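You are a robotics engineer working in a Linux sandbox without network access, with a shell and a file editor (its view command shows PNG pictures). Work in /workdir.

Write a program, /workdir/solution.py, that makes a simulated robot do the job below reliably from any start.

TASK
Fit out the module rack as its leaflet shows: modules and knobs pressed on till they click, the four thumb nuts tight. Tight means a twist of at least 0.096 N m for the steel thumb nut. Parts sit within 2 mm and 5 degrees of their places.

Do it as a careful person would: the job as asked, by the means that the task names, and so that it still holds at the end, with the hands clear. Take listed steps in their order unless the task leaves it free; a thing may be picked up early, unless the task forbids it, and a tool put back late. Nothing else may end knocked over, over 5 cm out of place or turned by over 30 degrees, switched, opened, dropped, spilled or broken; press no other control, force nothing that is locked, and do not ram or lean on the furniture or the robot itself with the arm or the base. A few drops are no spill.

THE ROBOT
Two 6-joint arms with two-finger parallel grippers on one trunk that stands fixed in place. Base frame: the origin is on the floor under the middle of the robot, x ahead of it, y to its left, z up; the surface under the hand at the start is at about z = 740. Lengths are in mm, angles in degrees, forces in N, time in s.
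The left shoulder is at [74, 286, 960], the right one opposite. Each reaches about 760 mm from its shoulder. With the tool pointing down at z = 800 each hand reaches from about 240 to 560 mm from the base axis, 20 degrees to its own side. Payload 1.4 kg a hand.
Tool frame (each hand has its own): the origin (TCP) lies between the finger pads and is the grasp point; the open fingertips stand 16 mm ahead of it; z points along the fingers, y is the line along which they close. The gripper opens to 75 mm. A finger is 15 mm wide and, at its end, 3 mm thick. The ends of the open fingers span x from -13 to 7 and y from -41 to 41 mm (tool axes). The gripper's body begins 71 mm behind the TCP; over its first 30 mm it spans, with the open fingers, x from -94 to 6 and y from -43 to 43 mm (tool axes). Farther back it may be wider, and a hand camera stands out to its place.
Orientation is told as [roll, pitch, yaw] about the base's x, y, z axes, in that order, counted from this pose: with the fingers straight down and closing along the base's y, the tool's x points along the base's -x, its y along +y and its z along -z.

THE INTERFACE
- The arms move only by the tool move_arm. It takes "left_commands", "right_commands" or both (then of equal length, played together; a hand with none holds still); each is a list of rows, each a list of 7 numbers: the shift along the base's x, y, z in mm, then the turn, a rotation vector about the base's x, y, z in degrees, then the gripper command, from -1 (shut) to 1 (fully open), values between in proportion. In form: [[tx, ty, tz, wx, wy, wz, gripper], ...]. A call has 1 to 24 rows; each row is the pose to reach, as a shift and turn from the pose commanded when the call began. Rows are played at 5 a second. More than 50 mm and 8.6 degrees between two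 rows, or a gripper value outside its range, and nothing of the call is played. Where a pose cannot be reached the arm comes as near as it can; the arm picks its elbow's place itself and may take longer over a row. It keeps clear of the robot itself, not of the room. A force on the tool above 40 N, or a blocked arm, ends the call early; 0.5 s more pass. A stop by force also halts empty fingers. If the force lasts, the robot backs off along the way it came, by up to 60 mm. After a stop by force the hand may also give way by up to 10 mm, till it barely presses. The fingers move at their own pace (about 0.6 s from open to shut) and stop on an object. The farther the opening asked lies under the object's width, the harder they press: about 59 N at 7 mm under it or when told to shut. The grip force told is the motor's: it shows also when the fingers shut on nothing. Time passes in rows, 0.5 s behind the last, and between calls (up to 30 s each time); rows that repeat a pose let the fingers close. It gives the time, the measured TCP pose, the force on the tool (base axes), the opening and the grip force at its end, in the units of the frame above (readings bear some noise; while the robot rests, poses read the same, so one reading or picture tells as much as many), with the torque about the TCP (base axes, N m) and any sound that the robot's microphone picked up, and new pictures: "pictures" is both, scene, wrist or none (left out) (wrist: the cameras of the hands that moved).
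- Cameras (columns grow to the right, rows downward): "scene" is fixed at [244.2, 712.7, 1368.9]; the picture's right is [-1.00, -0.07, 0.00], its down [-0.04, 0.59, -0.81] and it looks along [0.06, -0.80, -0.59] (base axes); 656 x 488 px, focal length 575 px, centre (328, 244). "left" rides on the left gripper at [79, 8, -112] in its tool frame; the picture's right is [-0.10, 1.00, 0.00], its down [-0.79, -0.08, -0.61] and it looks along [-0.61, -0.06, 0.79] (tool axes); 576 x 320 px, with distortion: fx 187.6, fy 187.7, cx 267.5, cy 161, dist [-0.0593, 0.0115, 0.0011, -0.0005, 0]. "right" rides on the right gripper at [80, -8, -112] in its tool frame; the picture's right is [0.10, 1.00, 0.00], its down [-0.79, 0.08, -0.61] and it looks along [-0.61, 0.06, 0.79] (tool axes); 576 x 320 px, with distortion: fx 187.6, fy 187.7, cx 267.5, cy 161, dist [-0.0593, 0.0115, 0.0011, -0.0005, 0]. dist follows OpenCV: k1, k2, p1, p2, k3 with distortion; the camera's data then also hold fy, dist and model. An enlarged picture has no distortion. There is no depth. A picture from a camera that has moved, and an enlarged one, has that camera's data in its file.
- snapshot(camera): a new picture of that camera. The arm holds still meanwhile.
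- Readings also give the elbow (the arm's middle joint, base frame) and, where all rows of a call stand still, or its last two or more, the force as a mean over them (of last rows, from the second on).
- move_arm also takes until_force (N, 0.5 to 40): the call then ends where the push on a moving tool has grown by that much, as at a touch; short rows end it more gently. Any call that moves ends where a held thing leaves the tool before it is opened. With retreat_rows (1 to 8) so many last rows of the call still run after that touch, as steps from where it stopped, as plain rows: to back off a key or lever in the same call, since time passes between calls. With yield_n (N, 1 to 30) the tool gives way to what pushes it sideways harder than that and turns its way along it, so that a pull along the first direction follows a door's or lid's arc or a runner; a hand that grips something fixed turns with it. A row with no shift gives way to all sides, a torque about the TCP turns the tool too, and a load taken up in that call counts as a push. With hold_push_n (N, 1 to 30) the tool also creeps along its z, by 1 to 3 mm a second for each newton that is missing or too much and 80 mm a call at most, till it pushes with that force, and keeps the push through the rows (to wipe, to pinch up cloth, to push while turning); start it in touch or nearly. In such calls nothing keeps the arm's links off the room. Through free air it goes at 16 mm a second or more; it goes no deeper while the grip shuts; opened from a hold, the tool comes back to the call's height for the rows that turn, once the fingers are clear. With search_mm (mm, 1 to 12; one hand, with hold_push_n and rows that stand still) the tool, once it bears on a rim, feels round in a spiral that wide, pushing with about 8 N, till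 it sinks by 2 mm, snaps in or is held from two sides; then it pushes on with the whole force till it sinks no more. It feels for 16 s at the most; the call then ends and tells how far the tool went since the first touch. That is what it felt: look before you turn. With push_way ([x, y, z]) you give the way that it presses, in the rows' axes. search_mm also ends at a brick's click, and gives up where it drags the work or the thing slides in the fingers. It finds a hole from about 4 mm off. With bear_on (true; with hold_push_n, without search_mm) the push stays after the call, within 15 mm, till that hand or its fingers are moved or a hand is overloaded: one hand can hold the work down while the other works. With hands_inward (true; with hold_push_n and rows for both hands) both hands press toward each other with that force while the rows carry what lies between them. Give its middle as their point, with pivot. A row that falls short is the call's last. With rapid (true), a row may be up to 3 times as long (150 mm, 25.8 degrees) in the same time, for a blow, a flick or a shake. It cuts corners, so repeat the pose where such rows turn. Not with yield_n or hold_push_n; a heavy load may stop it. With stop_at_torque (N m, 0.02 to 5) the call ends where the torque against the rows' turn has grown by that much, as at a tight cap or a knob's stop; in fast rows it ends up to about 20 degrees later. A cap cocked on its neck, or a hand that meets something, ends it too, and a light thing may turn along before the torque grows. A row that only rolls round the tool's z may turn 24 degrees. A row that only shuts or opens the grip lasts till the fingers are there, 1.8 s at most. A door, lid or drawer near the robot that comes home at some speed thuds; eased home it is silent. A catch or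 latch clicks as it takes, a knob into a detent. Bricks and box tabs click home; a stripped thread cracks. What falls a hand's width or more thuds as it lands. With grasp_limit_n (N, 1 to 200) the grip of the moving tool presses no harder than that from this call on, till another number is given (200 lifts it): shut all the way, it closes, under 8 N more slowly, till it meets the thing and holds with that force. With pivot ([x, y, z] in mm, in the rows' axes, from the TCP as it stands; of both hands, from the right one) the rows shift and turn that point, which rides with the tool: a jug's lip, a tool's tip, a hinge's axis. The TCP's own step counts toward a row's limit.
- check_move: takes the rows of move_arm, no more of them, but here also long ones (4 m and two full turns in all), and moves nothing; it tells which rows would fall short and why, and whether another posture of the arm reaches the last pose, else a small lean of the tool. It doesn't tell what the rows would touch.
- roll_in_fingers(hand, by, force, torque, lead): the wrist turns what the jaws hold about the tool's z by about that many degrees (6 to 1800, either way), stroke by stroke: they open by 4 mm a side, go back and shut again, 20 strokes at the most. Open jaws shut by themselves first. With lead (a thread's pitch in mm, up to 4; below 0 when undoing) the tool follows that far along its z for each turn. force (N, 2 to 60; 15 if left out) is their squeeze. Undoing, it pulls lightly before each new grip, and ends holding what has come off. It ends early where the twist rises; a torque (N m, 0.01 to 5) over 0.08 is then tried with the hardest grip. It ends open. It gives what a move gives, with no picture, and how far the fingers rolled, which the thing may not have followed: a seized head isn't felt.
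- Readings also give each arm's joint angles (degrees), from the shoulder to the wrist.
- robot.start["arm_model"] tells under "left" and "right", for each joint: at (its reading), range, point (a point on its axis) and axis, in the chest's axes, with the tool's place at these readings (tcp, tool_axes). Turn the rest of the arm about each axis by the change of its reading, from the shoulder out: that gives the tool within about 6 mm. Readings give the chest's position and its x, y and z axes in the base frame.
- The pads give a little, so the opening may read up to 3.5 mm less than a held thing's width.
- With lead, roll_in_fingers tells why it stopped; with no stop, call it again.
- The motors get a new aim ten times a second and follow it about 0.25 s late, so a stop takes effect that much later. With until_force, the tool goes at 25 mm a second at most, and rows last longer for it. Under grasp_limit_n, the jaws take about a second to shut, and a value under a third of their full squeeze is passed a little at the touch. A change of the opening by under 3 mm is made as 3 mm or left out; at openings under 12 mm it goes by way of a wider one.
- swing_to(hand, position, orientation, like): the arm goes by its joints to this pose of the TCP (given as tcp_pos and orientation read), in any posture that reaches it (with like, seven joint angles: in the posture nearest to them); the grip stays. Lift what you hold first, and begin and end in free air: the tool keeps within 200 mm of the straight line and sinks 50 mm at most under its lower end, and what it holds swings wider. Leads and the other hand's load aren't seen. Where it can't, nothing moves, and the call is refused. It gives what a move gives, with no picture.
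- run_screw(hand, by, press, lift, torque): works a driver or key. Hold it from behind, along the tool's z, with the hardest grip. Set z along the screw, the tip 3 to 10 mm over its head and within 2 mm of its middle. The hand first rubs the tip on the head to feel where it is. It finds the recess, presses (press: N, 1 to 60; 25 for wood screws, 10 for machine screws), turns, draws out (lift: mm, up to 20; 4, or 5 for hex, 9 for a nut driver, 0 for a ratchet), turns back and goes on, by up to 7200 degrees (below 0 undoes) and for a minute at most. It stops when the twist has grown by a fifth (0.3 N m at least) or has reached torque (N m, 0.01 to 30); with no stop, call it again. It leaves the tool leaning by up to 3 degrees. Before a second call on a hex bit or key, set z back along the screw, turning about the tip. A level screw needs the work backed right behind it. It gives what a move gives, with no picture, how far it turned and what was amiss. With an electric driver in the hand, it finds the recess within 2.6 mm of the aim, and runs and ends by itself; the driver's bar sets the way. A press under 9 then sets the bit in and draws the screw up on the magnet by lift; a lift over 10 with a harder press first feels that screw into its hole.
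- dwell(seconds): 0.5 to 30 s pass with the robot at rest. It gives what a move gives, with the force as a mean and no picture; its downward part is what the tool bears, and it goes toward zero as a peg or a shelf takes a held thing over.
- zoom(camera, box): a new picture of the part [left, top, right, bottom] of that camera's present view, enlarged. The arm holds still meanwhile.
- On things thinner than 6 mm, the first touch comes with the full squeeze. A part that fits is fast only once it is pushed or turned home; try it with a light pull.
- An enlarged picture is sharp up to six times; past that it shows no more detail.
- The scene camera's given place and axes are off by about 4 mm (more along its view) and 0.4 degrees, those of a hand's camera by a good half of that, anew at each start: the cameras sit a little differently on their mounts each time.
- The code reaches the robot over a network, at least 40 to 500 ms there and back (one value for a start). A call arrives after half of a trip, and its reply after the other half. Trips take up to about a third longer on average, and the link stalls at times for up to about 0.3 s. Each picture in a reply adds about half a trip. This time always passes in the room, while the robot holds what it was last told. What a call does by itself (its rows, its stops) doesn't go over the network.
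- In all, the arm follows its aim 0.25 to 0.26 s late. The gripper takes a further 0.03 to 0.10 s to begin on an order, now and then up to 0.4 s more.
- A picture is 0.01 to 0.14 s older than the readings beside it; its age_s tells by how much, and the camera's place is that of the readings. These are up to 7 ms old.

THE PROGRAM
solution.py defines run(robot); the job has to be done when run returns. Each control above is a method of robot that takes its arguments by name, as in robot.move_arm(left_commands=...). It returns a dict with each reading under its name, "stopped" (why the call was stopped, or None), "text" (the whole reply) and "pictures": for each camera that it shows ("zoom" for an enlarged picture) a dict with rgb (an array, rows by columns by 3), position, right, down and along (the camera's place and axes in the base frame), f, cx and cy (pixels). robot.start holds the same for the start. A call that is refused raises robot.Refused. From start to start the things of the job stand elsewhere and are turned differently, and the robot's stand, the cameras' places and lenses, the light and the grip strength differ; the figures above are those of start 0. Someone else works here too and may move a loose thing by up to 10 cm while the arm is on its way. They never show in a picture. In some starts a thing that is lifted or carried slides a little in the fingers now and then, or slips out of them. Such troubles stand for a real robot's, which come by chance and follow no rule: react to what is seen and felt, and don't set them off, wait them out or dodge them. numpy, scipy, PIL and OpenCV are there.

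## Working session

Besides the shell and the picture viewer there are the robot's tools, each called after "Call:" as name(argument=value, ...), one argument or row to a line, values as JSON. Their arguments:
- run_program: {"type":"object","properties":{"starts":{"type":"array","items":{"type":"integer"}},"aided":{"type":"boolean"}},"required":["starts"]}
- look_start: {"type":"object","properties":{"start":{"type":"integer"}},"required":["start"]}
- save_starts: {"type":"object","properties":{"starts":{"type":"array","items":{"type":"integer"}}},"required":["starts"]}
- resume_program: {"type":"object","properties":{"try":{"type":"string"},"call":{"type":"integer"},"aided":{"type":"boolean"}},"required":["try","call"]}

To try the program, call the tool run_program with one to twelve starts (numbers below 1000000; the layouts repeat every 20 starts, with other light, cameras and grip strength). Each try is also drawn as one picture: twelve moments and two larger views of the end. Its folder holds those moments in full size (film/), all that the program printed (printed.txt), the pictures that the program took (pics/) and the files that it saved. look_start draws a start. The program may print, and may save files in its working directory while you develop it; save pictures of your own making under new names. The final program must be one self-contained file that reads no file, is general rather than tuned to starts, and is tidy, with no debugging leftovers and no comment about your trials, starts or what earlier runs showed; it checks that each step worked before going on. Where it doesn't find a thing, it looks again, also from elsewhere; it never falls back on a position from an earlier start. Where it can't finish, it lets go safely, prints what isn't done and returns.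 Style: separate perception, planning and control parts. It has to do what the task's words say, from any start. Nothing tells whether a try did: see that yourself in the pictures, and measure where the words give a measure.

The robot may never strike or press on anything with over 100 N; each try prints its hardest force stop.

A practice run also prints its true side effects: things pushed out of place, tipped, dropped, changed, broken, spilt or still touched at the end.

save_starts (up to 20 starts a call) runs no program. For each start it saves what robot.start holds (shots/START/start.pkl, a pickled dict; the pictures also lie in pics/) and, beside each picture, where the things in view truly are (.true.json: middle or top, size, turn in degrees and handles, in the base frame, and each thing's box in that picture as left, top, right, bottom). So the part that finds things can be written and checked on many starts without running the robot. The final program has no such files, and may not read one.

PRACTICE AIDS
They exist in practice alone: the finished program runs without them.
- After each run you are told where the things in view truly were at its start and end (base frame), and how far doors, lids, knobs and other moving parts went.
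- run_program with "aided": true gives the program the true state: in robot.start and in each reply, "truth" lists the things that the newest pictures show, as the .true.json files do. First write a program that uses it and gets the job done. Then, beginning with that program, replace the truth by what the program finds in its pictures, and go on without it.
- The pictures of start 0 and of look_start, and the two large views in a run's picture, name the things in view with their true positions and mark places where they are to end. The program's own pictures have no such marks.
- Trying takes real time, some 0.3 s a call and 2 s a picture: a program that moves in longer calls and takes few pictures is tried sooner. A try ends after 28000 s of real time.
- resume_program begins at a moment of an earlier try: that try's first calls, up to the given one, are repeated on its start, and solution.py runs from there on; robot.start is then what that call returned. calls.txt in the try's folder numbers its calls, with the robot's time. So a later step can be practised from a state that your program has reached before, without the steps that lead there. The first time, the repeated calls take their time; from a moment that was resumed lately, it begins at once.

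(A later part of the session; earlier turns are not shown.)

Call:
run_program(
  starts=[454,474,455,447,401,403,404,405,406,408,410,411],
)

```text
start 454: the program ran to its end; ended at 2446 s after 1099 calls; force stops 0; side effects: none; picture: runs/050_start454/film.png
truly, at the start (base frame, mm): red module middle [521.0, -175.0, 786.0], turned -90.0 degrees; large red knob middle [339.0, 65.0, 758.0], turned -13.0 degrees; small red knob middle [351.0, 249.0, 758.0], turned 39.0 degrees; blue module middle [549.0, 234.0, 770.0], turned 78.0 degrees; large blue knob middle [400.0, 148.0, 758.0], turned -121.0 degrees; small blue knob middle [401.0, -137.0, 758.0], turned -64.0 degrees; steel thumb nut middle [394.0, 87.0, 756.0], turned -124.0 degrees; yellow module middle [521.0, -100.0, 786.0], turned -90.0 degrees; large yellow knob middle [328.0, 19.0, 758.0], turned 33.0 degrees; small yellow knob middle [314.0, -37.0, 758.0], turned -48.0 degrees; steel thumb nut middle [643.0, -72.0, 746.0], turned 41.0 degrees; green module middle [503.0, 364.0, 770.0], turned -72.0 degrees; large green knob middle [322.0, -139.0, 758.0], turned -61.0 degrees; small green knob middle [293.0, 255.0, 758.0], turned 88.0 degrees; steel thumb nut middle [425.0, -72.0, 756.0], turned 34.0 degrees; grey project board middle [451.0, 70.0, 745.0], turned -90.0 degrees
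truly, at the end (base frame, mm): red module middle [475.0, 140.0, 799.0], turned -83.0 degrees; blue module middle [480.0, 98.0, 799.0], turned -83.0 degrees; steel thumb nut middle [416.0, 132.0, 822.0], turned 37.0 degrees; yellow module middle [486.0, 57.0, 799.0], turned -83.0 degrees; small yellow knob middle [531.0, 62.0, 826.0], turned 80.0 degrees; steel thumb nut middle [431.0, 7.0, 822.0], turned 67.0 degrees; green module middle [491.0, 15.0, 799.0], turned -83.0 degrees; large green knob middle [465.0, 12.0, 826.0], turned 13.0 degrees; small green knob middle [536.0, 20.0, 826.0], turned 118.0 degrees; steel thumb nut middle [421.0, 91.0, 822.0], turned 56.0 degrees; tape tray middle [354.0, 525.0, 765.0], turned -90.0 degrees; folded teal t-shirt middle [465.0, -429.0, 769.0], turned -89.0 degrees; folded teal t-shirt middle [482.0, -424.0, 749.0], turned -91.0 degrees; cassette middle [506.0, 455.0, 775.0], turned 177.0 degrees; cassette middle [506.0, 515.0, 775.0], turned -180.0 degrees
[440] Setback: the left arm stopped: stopped in row 2 (left hand): the arm was blocked; the commanded pose is now the measured one.
[1099] The rack is fitted out.

start 474: the program ran to its end; ended at 2184 s after 1052 calls; force stops 0; side effects: none; picture: runs/050_start474/film.png
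truly, at the start (base frame, mm): red module middle [521.0, -175.0, 786.0], turned -90.0 degrees; large red knob middle [339.0, 65.0, 758.0], turned -13.0 degrees; small red knob middle [351.0, 249.0, 758.0], turned 39.0 degrees; steel thumb nut middle [607.0, 5.0, 756.0], turned 176.0 degrees; blue module middle [549.0, 234.0, 770.0], turned 78.0 degrees; large blue knob middle [400.0, 148.0, 758.0], turned -121.0 degrees; small blue knob middle [401.0, -137.0, 758.0], turned -64.0 degrees; steel thumb nut middle [394.0, 87.0, 756.0], turned -124.0 degrees; yellow module middle [521.0, -100.0, 786.0], turned -90.0 degrees; large yellow knob middle [328.0, 19.0, 758.0], turned 33.0 degrees; small yellow knob middle [314.0, -37.0, 758.0], turned -48.0 degrees; steel thumb nut middle [643.0, -72.0, 746.0], turned 41.0 degrees; green module middle [503.0, 364.0, 770.0], turned -72.0 degrees; large green knob middle [322.0, -139.0, 758.0], turned -61.0 degrees; small green knob middle [293.0, 255.0, 758.0], turned 88.0 degrees; steel thumb nut middle [425.0, -72.0, 756.0], turned 34.0 degrees
truly, at the end (base frame, mm): red module middle [474.0, 140.0, 799.0], turned -83.0 degrees; large red knob middle [449.0, 137.0, 826.0], turned -1.0 degrees; small red knob middle [520.0, 145.0, 826.0], turned 127.0 degrees; steel thumb nut middle [419.0, 92.0, 822.0], turned -113.0 degrees; blue module middle [479.0, 98.0, 799.0], turned -84.0 degrees; large blue knob middle [453.0, 95.0, 826.0], turned 141.0 degrees; small blue knob middle [525.0, 103.0, 826.0], turned -28.0 degrees; steel thumb nut middle [415.0, 133.0, 822.0], turned 32.0 degrees; yellow module middle [483.0, 56.0, 799.0], turned -84.0 degrees; large yellow knob middle [458.0, 53.0, 826.0], turned 174.0 degrees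; small yellow knob middle [529.0, 61.0, 826.0], turned -33.0 degrees; steel thumb nut middle [428.0, 8.0, 822.0], turned 6.0 degrees; green module middle [488.0, 14.0, 799.0], turned -84.0 degrees; large green knob middle [462.0, 12.0, 826.0], turned 11.0 degrees; small green knob middle [534.0, 19.0, 826.0], turned 164.0 degrees; steel thumb nut middle [424.0, 50.0, 822.0], turned 70.0 degrees
[136] Setback: the left arm stopped: stopped in row 7 (left hand): the held thing left the tool; the commanded pose is now the measured one.
[412] Setback: the left arm stopped: stopped in row 2 (left hand): the arm was blocked; the commanded pose is now the measured one.
[509] Setback: the right arm does not reach that pose.
[1052] The rack is fitted out.

start 455: the program ran to its end; ended at 2320 s after 1100 calls; force stops 0; side effects: none; picture: runs/050_start455/film.png
truly, at the start (base frame, mm): red module middle [522.0, -229.0, 770.0], turned -84.0 degrees; large red knob middle [560.0, -66.0, 758.0], turned 124.0 degrees; small red knob middle [458.0, 202.0, 758.0], turned -141.0 degrees; steel thumb nut middle [344.0, 63.0, 756.0], turned 17.0 degrees; blue module middle [435.0, 164.0, 770.0], turned -87.0 degrees; large blue knob middle [282.0, 186.0, 758.0], turned 86.0 degrees; small blue knob middle [372.0, -203.0, 758.0], turned 18.0 degrees; steel thumb nut middle [592.0, -7.0, 746.0], turned -136.0 degrees; yellow module middle [471.0, -150.0, 786.0], turned -90.0 degrees; large yellow knob middle [327.0, 19.0, 758.0], turned -75.0 degrees; small yellow knob middle [277.0, -81.0, 758.0], turned 24.0 degrees; steel thumb nut middle [390.0, 215.0, 756.0], turned 139.0 degrees; green module middle [478.0, 304.0, 770.0], turned -75.0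 degrees; large green knob middle [257.0, -253.0, 758.0], turned -33.0 degrees; small green knob middle [216.0, 199.0, 748.0], turned -88.0 degrees; steel thumb nut middle [277.0, -12.0, 756.0], turned -50.0 degrees
truly, at the end (base frame, mm): red module middle [462.0, 83.0, 799.0], turned -90.0 degrees; large red knob middle [436.0, 83.0, 826.0], turned 155.0 degrees; small red knob middle [508.0, 83.0, 826.0], turned -42.0 degrees; steel thumb nut middle [401.0, -1.0, 822.0], turned 14.0 degrees; blue module middle [461.0, 41.0, 799.0], turned -90.0 degrees; large blue knob middle [435.0, 41.0, 826.0], turned 125.0 degrees; small blue knob middle [507.0, 41.0, 826.0], turned 109.0 degrees; steel thumb nut middle [401.0, 41.0, 822.0], turned 50.0 degrees; yellow module middle [461.0, -1.0, 799.0], turned -90.0 degrees; large yellow knob middle [435.0, -1.0, 826.0], turned -136.0 degrees; small yellow knob middle [507.0, -1.0, 826.0], turned -14.0 degrees; steel thumb nut middle [402.0, 83.0, 822.0], turned 177.0 degrees; green module middle [461.0, -43.0, 799.0], turned -90.0 degrees; large green knob middle [435.0, -43.0, 826.0], turned 48.0 degrees; small green knob middle [507.0, -43.0, 826.0], turned -62.0 degrees; steel thumb nut middle [401.0, -43.0, 822.0], turned -71.0 degrees
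[142] Setback: the left arm stopped: stopped in row 4 (left hand): the held thing left the tool; the commanded pose is now the measured one.
[187] Setback: something keeps the fingers from the red small knob.
[1100] The rack is fitted out.

start 447: the program ran to its end; ended at 2634 s after 1128 calls; force stops 0; side effects: none; picture: runs/050_start447/film.png
truly, at the start (base frame, mm): red module middle [492.0, -219.0, 770.0], turned 90.0 degrees; large red knob middle [403.0, -107.0, 758.0], turned 1.0 degrees; small red knob middle [364.0, 102.0, 758.0], turned -2.0 degrees; steel thumb nut middle [335.0, 60.0, 756.0], turned 115.0 degrees; blue module middle [554.0, 177.0, 770.0], turned -106.0 degrees; large blue knob middle [638.0, 50.0, 751.0], turned 95.0 degrees; small blue knob middle [276.0, -84.0, 748.0], turned -156.0 degrees; steel thumb nut middle [403.0, 107.0, 756.0], turned -169.0 degrees; yellow module middle [521.0, -150.0, 786.0], turned -90.0 degrees; large yellow knob middle [361.0, -67.0, 758.0], turned 88.0 degrees; small yellow knob middle [308.0, -129.0, 758.0], turned 58.0 degrees; steel thumb nut middle [370.0, 18.0, 756.0], turned -178.0 degrees; green module middle [438.0, 280.0, 770.0], turned -91.0 degrees; large green knob middle [275.0, -46.0, 753.0], turned -93.0 degrees; small green knob middle [427.0, 333.0, 758.0], turned -141.0 degrees; steel thumb nut middle [409.0, -43.0, 756.0], turned -154.0 degrees
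truly, at the end (base frame, mm): red module middle [473.0, 87.0, 799.0], turned -89.0 degrees; large red knob middle [447.0, 86.0, 826.0], turned -57.0 degrees; small red knob middle [519.0, 88.0, 826.0], turned -24.0 degrees; steel thumb nut middle [413.0, 86.0, 822.0], turned -164.0 degrees; blue module middle [474.0, 45.0, 799.0], turned -89.0 degrees; large blue knob middle [448.0, 44.0, 826.0], turned 66.0 degrees; small blue knob middle [520.0, 46.0, 826.0], turned -15.0 degrees; steel thumb nut middle [416.0, -40.0, 822.0], turned -169.0 degrees; yellow module middle [475.0, 3.0, 799.0], turned -89.0 degrees; large yellow knob middle [449.0, 2.0, 826.0], turned 79.0 degrees; small yellow knob middle [521.0, 4.0, 826.0], turned 125.0 degrees; steel thumb nut middle [414.0, 44.0, 822.0], turned 35.0 degrees; green module middle [476.0, -39.0, 799.0], turned -89.0 degrees; large green knob middle [450.0, -40.0, 826.0], turned -87.0 degrees; small green knob middle [522.0, -38.0, 826.0], turned -97.0 degrees; steel thumb nut middle [415.0, 2.0, 822.0], turned 25.0 degrees
[1030] Setback: the blue small knob has shifted in the fingers.
[1128] The rack is fitted out.

start 401: the program ran to its end; ended at 1746 s after 818 calls; force stops 0; side effects: none; picture: runs/050_start401/film.png
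truly, at the start (base frame, mm): red module middle [471.0, -225.0, 786.0], turned -90.0 degrees; large red knob middle [356.0, -131.0, 758.0], turned 89.0 degrees; small red knob middle [311.0, -109.0, 758.0], turned 4.0 degrees; steel thumb nut middle [261.0, -27.0, 756.0], turned 92.0 degrees; blue module middle [471.0, 190.0, 786.0], turned -90.0 degrees; large blue knob middle [283.0, 202.0, 758.0], turned -172.0 degrees; small blue knob middle [342.0, -205.0, 758.0], turned 13.0 degrees; steel thumb nut middle [420.0, 143.0, 756.0], turned -105.0 degrees; yellow module middle [471.0, -150.0, 786.0], turned -90.0 degrees; large yellow knob middle [308.0, -17.0, 758.0], turned 152.0 degrees; small yellow knob middle [419.0, -102.0, 758.0], turned -37.0 degrees; steel thumb nut middle [358.0, -25.0, 756.0], turned -121.0 degrees; green module middle [471.0, 265.0, 786.0], turned -90.0 degrees; large green knob middle [224.0, -140.0, 753.0], turned -50.0 degrees; small green knob middle [388.0, 335.0, 758.0], turned 6.0 degrees; steel thumb nut middle [324.0, -168.0, 756.0], turned -155.0 degrees
truly, at the end (base frame, mm): red module middle [461.0, 83.0, 799.0], turned -90.0 degrees; large red knob middle [435.0, 83.0, 826.0], turned 154.0 degrees; small red knob middle [507.0, 83.0, 826.0], turned 27.0 degrees; steel thumb nut middle [401.0, -1.0, 822.0], turned -102.0 degrees; blue module middle [461.0, 41.0, 799.0], turned -90.0 degrees; large blue knob middle [435.0, 41.0, 826.0], turned 109.0 degrees; small blue knob middle [507.0, 42.0, 826.0], turned 15.0 degrees; steel thumb nut middle [401.0, 83.0, 822.0], turned -109.0 degrees; yellow module middle [461.0, -1.0, 799.0], turned -90.0 degrees; large yellow knob middle [435.0, -1.0, 826.0], turned -75.0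 degrees; small yellow knob middle [507.0, -1.0, 826.0], turned -109.0 degrees; steel thumb nut middle [401.0, 41.0, 822.0], turned -8.0 degrees; green module middle [461.0, -43.0, 799.0], turned -90.0 degrees; large green knob middle [435.0, -43.0, 826.0], turned -122.0 degrees; small green knob middle [507.0, -43.0, 826.0], turned -92.0 degrees; steel thumb nut middle [401.0, -43.0, 822.0], turned -64.0 degrees
[818] The rack is fitted out.

start 403: the program ran to its end; ended at 1999 s after 898 calls; force stops 0; side effects: none; picture: runs/050_start403/film.png
truly, at the start (base frame, mm): red module middle [473.0, -200.0, 770.0], turned -91.0 degrees; large red knob middle [303.0, 123.0, 758.0], turned -69.0 degrees; small red knob middle [231.0, 204.0, 758.0], turned -97.0 degrees; steel thumb nut middle [513.0, 160.0, 756.0], turned 35.0 degrees; blue module middle [421.0, 240.0, 786.0], turned -90.0 degrees; large blue knob middle [236.0, 270.0, 758.0], turned 90.0 degrees; small blue knob middle [205.0, -115.0, 758.0], turned 167.0 degrees; steel thumb nut middle [306.0, -112.0, 756.0], turned -105.0 degrees; yellow module middle [421.0, -100.0, 786.0], turned -90.0 degrees; large yellow knob middle [418.0, 196.0, 758.0], turned -93.0 degrees; small yellow knob middle [265.0, 219.0, 758.0], turned 148.0 degrees; steel thumb nut middle [209.0, 1.0, 756.0], turned -99.0 degrees; green module middle [304.0, 323.0, 770.0], turned 5.0 degrees; large green knob middle [279.0, -215.0, 758.0], turned 99.0 degrees; small green knob middle [459.0, 355.0, 758.0], turned -52.0 degrees; steel thumb nut middle [314.0, 77.0, 756.0], turned -78.0 degrees
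truly, at the end (base frame, mm): red module middle [411.0, 133.0, 799.0], turned -90.0 degrees; large red knob middle [385.0, 133.0, 826.0], turned 86.0 degrees; small red knob middle [457.0, 133.0, 826.0], turned 56.0 degrees; blue module middle [411.0, 91.0, 799.0], turned -90.0 degrees; large blue knob middle [385.0, 91.0, 826.0], turned 155.0 degrees; small blue knob middle [457.0, 91.0, 826.0], turned -123.0 degrees; steel thumb nut middle [351.0, 49.0, 822.0], turned -113.0 degrees; yellow module middle [411.0, 49.0, 799.0], turned -90.0 degrees; large yellow knob middle [385.0, 49.0, 826.0], turned 172.0 degrees; small yellow knob middle [457.0, 49.0, 826.0], turned 32.0 degrees; steel thumb nut middle [351.0, 91.0, 822.0], turned -39.0 degrees; green module middle [411.0, 7.0, 799.0], turned -90.0 degrees; small green knob middle [457.0, 7.0, 826.0], turned 24.0 degrees; steel thumb nut middle [351.0, 133.0, 822.0], turned 67.0 degrees; tape tray middle [254.0, 525.0, 765.0], turned -90.0 degrees; folded teal t-shirt middle [365.0, -429.0, 769.0], turned -89.0 degrees
[260] Setback: the thumb nut is not as it was last seen.
[898] The rack is fitted out.

start 404: the program ran to its end; ended at 2399 s after 1052 calls; force stops 0; side effects: none; picture: runs/050_start404/film.png
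truly, at the start (base frame, mm): red module middle [571.0, -225.0, 786.0], turned -90.0 degrees; large red knob middle [445.0, -172.0, 758.0], turned 114.0 degrees; small red knob middle [430.0, -34.0, 758.0], turned 125.0 degrees; steel thumb nut middle [394.0, 180.0, 756.0], turned -87.0 degrees; blue module middle [571.0, 190.0, 786.0], turned -90.0 degrees; large blue knob middle [384.0, 82.0, 758.0], turned -121.0 degrees; small blue knob middle [320.0, -240.0, 748.0], turned 91.0 degrees; steel thumb nut middle [387.0, 27.0, 756.0], turned 92.0 degrees; yellow module middle [571.0, -150.0, 786.0], turned -90.0 degrees; large yellow knob middle [440.0, 122.0, 758.0], turned 11.0 degrees; small yellow knob middle [453.0, 45.0, 758.0], turned -110.0 degrees; steel thumb nut middle [647.0, -104.0, 756.0], turned -43.0 degrees; green module middle [518.0, 259.0, 770.0], turned 104.0 degrees; large green knob middle [326.0, -129.0, 753.0], turned 72.0 degrees; small green knob middle [339.0, 139.0, 758.0], turned 25.0 degrees; steel thumb nut middle [588.0, -105.0, 756.0], turned 31.0 degrees
truly, at the end (base frame, mm): red module middle [561.0, 83.0, 799.0], turned -90.0 degrees; large red knob middle [535.0, 83.0, 826.0], turned 177.0 degrees; small red knob middle [607.0, 84.0, 826.0], turned 103.0 degrees; steel thumb nut middle [501.0, 83.0, 822.0], turned -81.0 degrees; blue module middle [561.0, 41.0, 799.0], turned -90.0 degrees; large blue knob middle [535.0, 41.0, 826.0], turned 148.0 degrees; small blue knob middle [607.0, 42.0, 826.0], turned 137.0 degrees; steel thumb nut middle [501.0, 41.0, 822.0], turned 35.0 degrees; yellow module middle [561.0, -1.0, 799.0], turned -90.0 degrees; large yellow knob middle [535.0, -1.0, 826.0], turned 67.0 degrees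; small yellow knob middle [607.0, -1.0, 826.0], turned -133.0 degrees; steel thumb nut middle [501.0, -43.0, 822.0], turned -15.0 degrees; green module middle [561.0, -43.0, 799.0], turned -90.0 degrees; large green knob middle [535.0, -43.0, 826.0], turned -166.0 degrees; small green knob middle [607.0, -43.0, 826.0], turned -45.0 degrees; steel thumb nut middle [501.0, -1.0, 822.0], turned 36.0 degrees
[1052] The rack is fitted out.

start 405: the program ran to its end; ended at 2124 s after 1005 calls; force stops 0; side effects: none; picture: runs/050_start405/film.png
truly, at the start (base frame, mm): red module middle [521.0, -225.0, 786.0], turned -90.0 degrees; large red knob middle [404.0, 86.0, 758.0], turned -73.0 degrees; small red knob middle [442.0, 141.0, 758.0], turned 112.0 degrees; steel thumb nut middle [318.0, 150.0, 756.0], turned 23.0 degrees; blue module middle [521.0, 190.0, 786.0], turned -90.0 degrees; large blue knob middle [400.0, 195.0, 758.0], turned -71.0 degrees; small blue knob middle [388.0, -251.0, 758.0], turned -154.0 degrees; steel thumb nut middle [332.0, 19.0, 756.0], turned -167.0 degrees; yellow module middle [521.0, -150.0, 786.0], turned -90.0 degrees; large yellow knob middle [314.0, -27.0, 758.0], turned 30.0 degrees; small yellow knob middle [382.0, -29.0, 758.0], turned 97.0 degrees; steel thumb nut middle [384.0, -77.0, 756.0], turned -105.0 degrees; green module middle [419.0, 276.0, 770.0], turned 98.0 degrees; large green knob middle [321.0, -231.0, 758.0], turned 33.0 degrees; small green knob middle [461.0, 339.0, 758.0], turned -49.0 degrees; steel thumb nut middle [404.0, 16.0, 756.0], turned 42.0 degrees
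truly, at the end (base frame, mm): red module middle [512.0, 83.0, 799.0], turned -90.0 degrees; large red knob middle [486.0, 83.0, 826.0], turned -56.0 degrees; small red knob middle [558.0, 83.0, 826.0], turned -179.0 degrees; blue module middle [511.0, 41.0, 799.0], turned -90.0 degrees; large blue knob middle [485.0, 41.0, 826.0], turned -142.0 degrees; small blue knob middle [557.0, 41.0, 826.0], turned 41.0 degrees; steel thumb nut middle [451.0, 41.0, 822.0], turned 153.0 degrees; yellow module middle [511.0, -1.0, 799.0], turned -90.0 degrees; large yellow knob middle [485.0, -1.0, 826.0], turned 180.0 degrees; small yellow knob middle [557.0, -1.0, 826.0], turned 150.0 degrees; steel thumb nut middle [451.0, -43.0, 822.0], turned -43.0 degrees; green module middle [511.0, -43.0, 799.0], turned -90.0 degrees; large green knob middle [485.0, -43.0, 826.0], turned -44.0 degrees; small green knob middle [557.0, -43.0, 826.0], turned -167.0 degrees; steel thumb nut middle [451.0, -1.0, 822.0], turned 44.0 degrees; tape tray middle [354.0, 475.0, 765.0], turned -90.0 degrees
[890] Setback: the blue small knob is not on its shaft.
[1005] The rack is fitted out.

start 406: the program ran to its end; ended at 2551 s after 992 calls; force stops 0; side effects: none; picture: runs/050_start406/film.png
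truly, at the start (base frame, mm): red module middle [399.0, -254.0, 770.0], turned -96.0 degrees; large red knob middle [266.0, -3.0, 758.0], turned -104.0 degrees; small red knob middle [359.0, -50.0, 758.0], turned 47.0 degrees; steel thumb nut middle [257.0, 89.0, 756.0], turned -78.0 degrees; blue module middle [469.0, 216.0, 770.0], turned 22.0 degrees; large blue knob middle [277.0, 129.0, 758.0], turned -83.0 degrees; small blue knob middle [248.0, -137.0, 758.0], turned -57.0 degrees; steel thumb nut middle [565.0, -72.0, 756.0], turned -21.0 degrees; yellow module middle [471.0, -150.0, 786.0], turned -90.0 degrees; large yellow knob middle [304.0, 172.0, 758.0], turned -177.0 degrees; small yellow knob middle [351.0, -100.0, 758.0], turned -35.0 degrees; steel thumb nut middle [374.0, -157.0, 756.0], turned -21.0 degrees; green module middle [357.0, 290.0, 770.0], turned -174.0 degrees; large green knob middle [240.0, -206.0, 758.0], turned -175.0 degrees; small green knob middle [559.0, 308.0, 758.0], turned 51.0 degrees; steel thumb nut middle [470.0, -101.0, 756.0], turned 7.0 degrees
truly, at the end (base frame, mm): red module middle [461.0, 83.0, 799.0], turned -90.0 degrees; large red knob middle [435.0, 83.0, 826.0], turned 6.0 degrees; small red knob middle [507.0, 83.0, 826.0], turned 14.0 degrees; steel thumb nut middle [401.0, 83.0, 822.0], turned 45.0 degrees; blue module middle [461.0, 41.0, 799.0], turned -90.0 degrees; large blue knob middle [435.0, 41.0, 826.0], turned 19.0 degrees; small blue knob middle [507.0, 41.0, 826.0], turned 11.0 degrees; steel thumb nut middle [401.0, 41.0, 822.0], turned 74.0 degrees; yellow module middle [461.0, -1.0, 799.0], turned -90.0 degrees; large yellow knob middle [435.0, -1.0, 826.0], turned -48.0 degrees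; small yellow knob middle [507.0, -1.0, 826.0], turned -53.0 degrees; steel thumb nut middle [401.0, -43.0, 822.0], turned 105.0 degrees; green module middle [461.0, -43.0, 799.0], turned -90.0 degrees; large green knob middle [435.0, -43.0, 826.0], turned 121.0 degrees; small green knob middle [507.0, -43.0, 826.0], turned 59.0 degrees; steel thumb nut middle [401.0, -1.0, 822.0], turned 38.0 degrees
[241] Setback: something keeps the fingers from the green module.
[254] Setback: something keeps the fingers from the green module.
[992] The rack is fitted out.

start 408: the program ran to its end; ended at 2114 s after 982 calls; force stops 0; side effects: none; picture: runs/050_start408/film.png
truly, at the start (base frame, mm): red module middle [471.0, -125.0, 786.0], turned -90.0 degrees; large red knob middle [272.0, 99.0, 758.0], turned 11.0 degrees; small red knob middle [261.0, 217.0, 758.0], turned 54.0 degrees; steel thumb nut middle [341.0, 310.0, 756.0], turned 29.0 degrees; blue module middle [471.0, 290.0, 786.0], turned -90.0 degrees; large blue knob middle [279.0, 53.0, 758.0], turned -139.0 degrees; small blue knob middle [245.0, -27.0, 758.0], turned 87.0 degrees; steel thumb nut middle [407.0, 247.0, 756.0], turned 85.0 degrees; yellow module middle [390.0, -53.0, 770.0], turned -92.0 degrees; large yellow knob middle [325.0, 204.0, 758.0], turned 79.0 degrees; small yellow knob middle [273.0, 138.0, 758.0], turned -39.0 degrees; steel thumb nut middle [311.0, 108.0, 756.0], turned 8.0 degrees; green module middle [400.0, 373.0, 770.0], turned -83.0 degrees; large green knob middle [459.0, -173.0, 758.0], turned 20.0 degrees; small green knob middle [429.0, 448.0, 748.0], turned -167.0 degrees; steel thumb nut middle [524.0, -45.0, 756.0], turned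 -138.0 degrees
truly, at the end (base frame, mm): red module middle [461.0, 184.0, 799.0], turned -90.0 degrees; large red knob middle [435.0, 184.0, 826.0], turned 118.0 degrees; small red knob middle [507.0, 184.0, 826.0], turned 4.0 degrees; steel thumb nut middle [401.0, 184.0, 822.0], turned -21.0 degrees; blue module middle [461.0, 142.0, 799.0], turned -90.0 degrees; large blue knob middle [435.0, 141.0, 826.0], turned -40.0 degrees; small blue knob middle [507.0, 142.0, 826.0], turned 55.0 degrees; steel thumb nut middle [401.0, 142.0, 822.0], turned -27.0 degrees; yellow module middle [461.0, 100.0, 799.0], turned -90.0 degrees; large yellow knob middle [435.0, 100.0, 826.0], turned 104.0 degrees; small yellow knob middle [507.0, 100.0, 826.0], turned 41.0 degrees; steel thumb nut middle [401.0, 100.0, 822.0], turned -47.0 degrees; green module middle [461.0, 58.0, 799.0], turned -90.0 degrees; large green knob middle [435.0, 57.0, 826.0], turned -52.0 degrees; small green knob middle [507.0, 58.0, 826.0], turned 152.0 degrees; steel thumb nut middle [401.0, 58.0, 822.0], turned 16.0 degrees
[629] Setback: the thumb nut does not find its seat.
[982] The rack is fitted out.

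start 410: the program ran to its end; ended at 2379 s after 1060 calls; force stops 0; side effects: none; picture: runs/050_start410/film.png
truly, at the start (base frame, mm): red module middle [571.0, -275.0, 786.0], turned -90.0 degrees; large red knob middle [375.0, 129.0, 758.0], turned -85.0 degrees; small red knob middle [454.0, 151.0, 758.0], turned 30.0 degrees; steel thumb nut middle [389.0, 81.0, 756.0], turned -147.0 degrees; blue module middle [571.0, 140.0, 786.0], turned -90.0 degrees; large blue knob middle [461.0, 106.0, 758.0], turned -139.0 degrees; small blue knob middle [310.0, -63.0, 748.0], turned 90.0 degrees; steel thumb nut middle [427.0, -29.0, 756.0], turned -102.0 degrees; yellow module middle [571.0, -200.0, 786.0], turned -90.0 degrees; large yellow knob middle [427.0, 18.0, 758.0], turned 66.0 degrees; small yellow knob middle [437.0, -74.0, 758.0], turned -120.0 degrees; steel thumb nut middle [520.0, 94.0, 756.0], turned -164.0 degrees; green module middle [502.0, 236.0, 770.0], turned 92.0 degrees; large green knob middle [311.0, -279.0, 751.0], turned -85.0 degrees; small green knob middle [356.0, 286.0, 758.0], turned -115.0 degrees; steel thumb nut middle [448.0, -188.0, 756.0], turned 78.0 degrees
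truly, at the end (base frame, mm): red module middle [561.0, 33.0, 799.0], turned -90.0 degrees; large red knob middle [535.0, 33.0, 826.0], turned -99.0 degrees; small red knob middle [607.0, 33.0, 826.0], turned 69.0 degrees; steel thumb nut middle [501.0, -9.0, 822.0], turned -134.0 degrees; blue module middle [561.0, -9.0, 799.0], turned -90.0 degrees; large blue knob middle [535.0, -9.0, 826.0], turned -146.0 degrees; small blue knob middle [607.0, -9.0, 826.0], turned -85.0 degrees; steel thumb nut middle [501.0, -51.0, 822.0], turned -153.0 degrees; yellow module middle [561.0, -51.0, 799.0], turned -90.0 degrees; large yellow knob middle [535.0, -51.0, 826.0], turned 107.0 degrees; small yellow knob middle [607.0, -51.0, 826.0], turned -174.0 degrees; steel thumb nut middle [501.0, 33.0, 822.0], turned -82.0 degrees; green module middle [561.0, -93.0, 799.0], turned -90.0 degrees; large green knob middle [535.0, -93.0, 826.0], turned -98.0 degrees; small green knob middle [607.0, -93.0, 826.0], turned -174.0 degrees; steel thumb nut middle [501.0, -93.0, 822.0], turned 41.0 degrees
[352] Setback: the left arm stopped: stopped in row 14 (left hand): the held thing left the tool; the commanded pose is now the measured one.
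[944] Setback: the blue small knob has shifted in the fingers.
[1060] The rack is fitted out.

start 411: the program ran to its end; ended at 2317 s after 965 calls; force stops 0; side effects: none; picture: runs/050_start411/film.png
truly, at the start (base frame, mm): red module middle [521.0, -325.0, 786.0], turned -90.0 degrees; large red knob middle [318.0, -180.0, 758.0], turned -84.0 degrees; small red knob middle [613.0, -29.0, 758.0], turned -103.0 degrees; steel thumb nut middle [377.0, -144.0, 756.0], turned -105.0 degrees; blue module middle [521.0, 90.0, 786.0], turned -90.0 degrees; large blue knob middle [428.0, 113.0, 758.0], turned 80.0 degrees; small blue knob middle [298.0, -113.0, 758.0], turned -170.0 degrees; steel thumb nut middle [611.0, 26.0, 756.0], turned 170.0 degrees; yellow module middle [513.0, -223.0, 770.0], turned 85.0 degrees; large yellow knob middle [407.0, -208.0, 758.0], turned 28.0 degrees; small yellow knob middle [359.0, -248.0, 758.0], turned 147.0 degrees; steel thumb nut middle [361.0, 104.0, 756.0], turned -136.0 degrees; green module middle [568.0, 178.0, 770.0], turned 54.0 degrees; large green knob middle [366.0, -303.0, 758.0], turned 96.0 degrees; small green knob middle [271.0, 102.0, 748.0], turned 104.0 degrees; steel thumb nut middle [354.0, 0.0, 756.0], turned -54.0 degrees
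truly, at the end (base frame, mm): red module middle [475.0, -19.0, 799.0], turned -91.0 degrees; large red knob middle [449.0, -19.0, 826.0], turned 4.0 degrees; small red knob middle [521.0, -20.0, 826.0], turned 167.0 degrees; steel thumb nut middle [413.0, -145.0, 822.0], turned -23.0 degrees; blue module middle [474.0, -61.0, 799.0], turned -91.0 degrees; large blue knob middle [448.0, -61.0, 826.0], turned 39.0 degrees; small blue knob middle [520.0, -62.0, 826.0], turned 164.0 degrees; steel thumb nut middle [414.0, -61.0, 822.0], turned -148.0 degrees; yellow module middle [473.0, -103.0, 799.0], turned -91.0 degrees; large yellow knob middle [447.0, -103.0, 826.0], turned -60.0 degrees; small yellow knob middle [519.0, -104.0, 826.0], turned 93.0 degrees; green module middle [473.0, -145.0, 799.0], turned -91.0 degrees; large green knob middle [447.0, -145.0, 826.0], turned 150.0 degrees; small green knob middle [519.0, -146.0, 826.0], turned 155.0 degrees; steel thumb nut middle [413.0, -103.0, 822.0], turned 169.0 degrees; tape tray middle [354.0, 375.0, 765.0], turned -90.0 degrees
[715] Setback: the yellow large knob is not as it was last seen.
[965] The rack is fitted out.
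```

```bash
cd /workdir && cp -r src src_050 && wc -l src/*.py && cat build.sh
```

```text
   189 src/p0_geom.py
   207 src/p1_shape.py
   218 src/p2_view.py
   301 src/p3_world.py
   309 src/p4_find.py
   202 src/p5_terrain.py
   467 src/p6_plan.py
   222 src/p7_arm.py
   354 src/p8_scout.py
   595 src/p9_job.py
  3064 total
#!/bin/bash
# build.sh [dev files...] : concatenates the parts (and dev files) into solution.py
cd /workdir; cat src/p[0-9]*.py "$@" > solution.py; python3 -c "import solution" && wc -l solution.py
```

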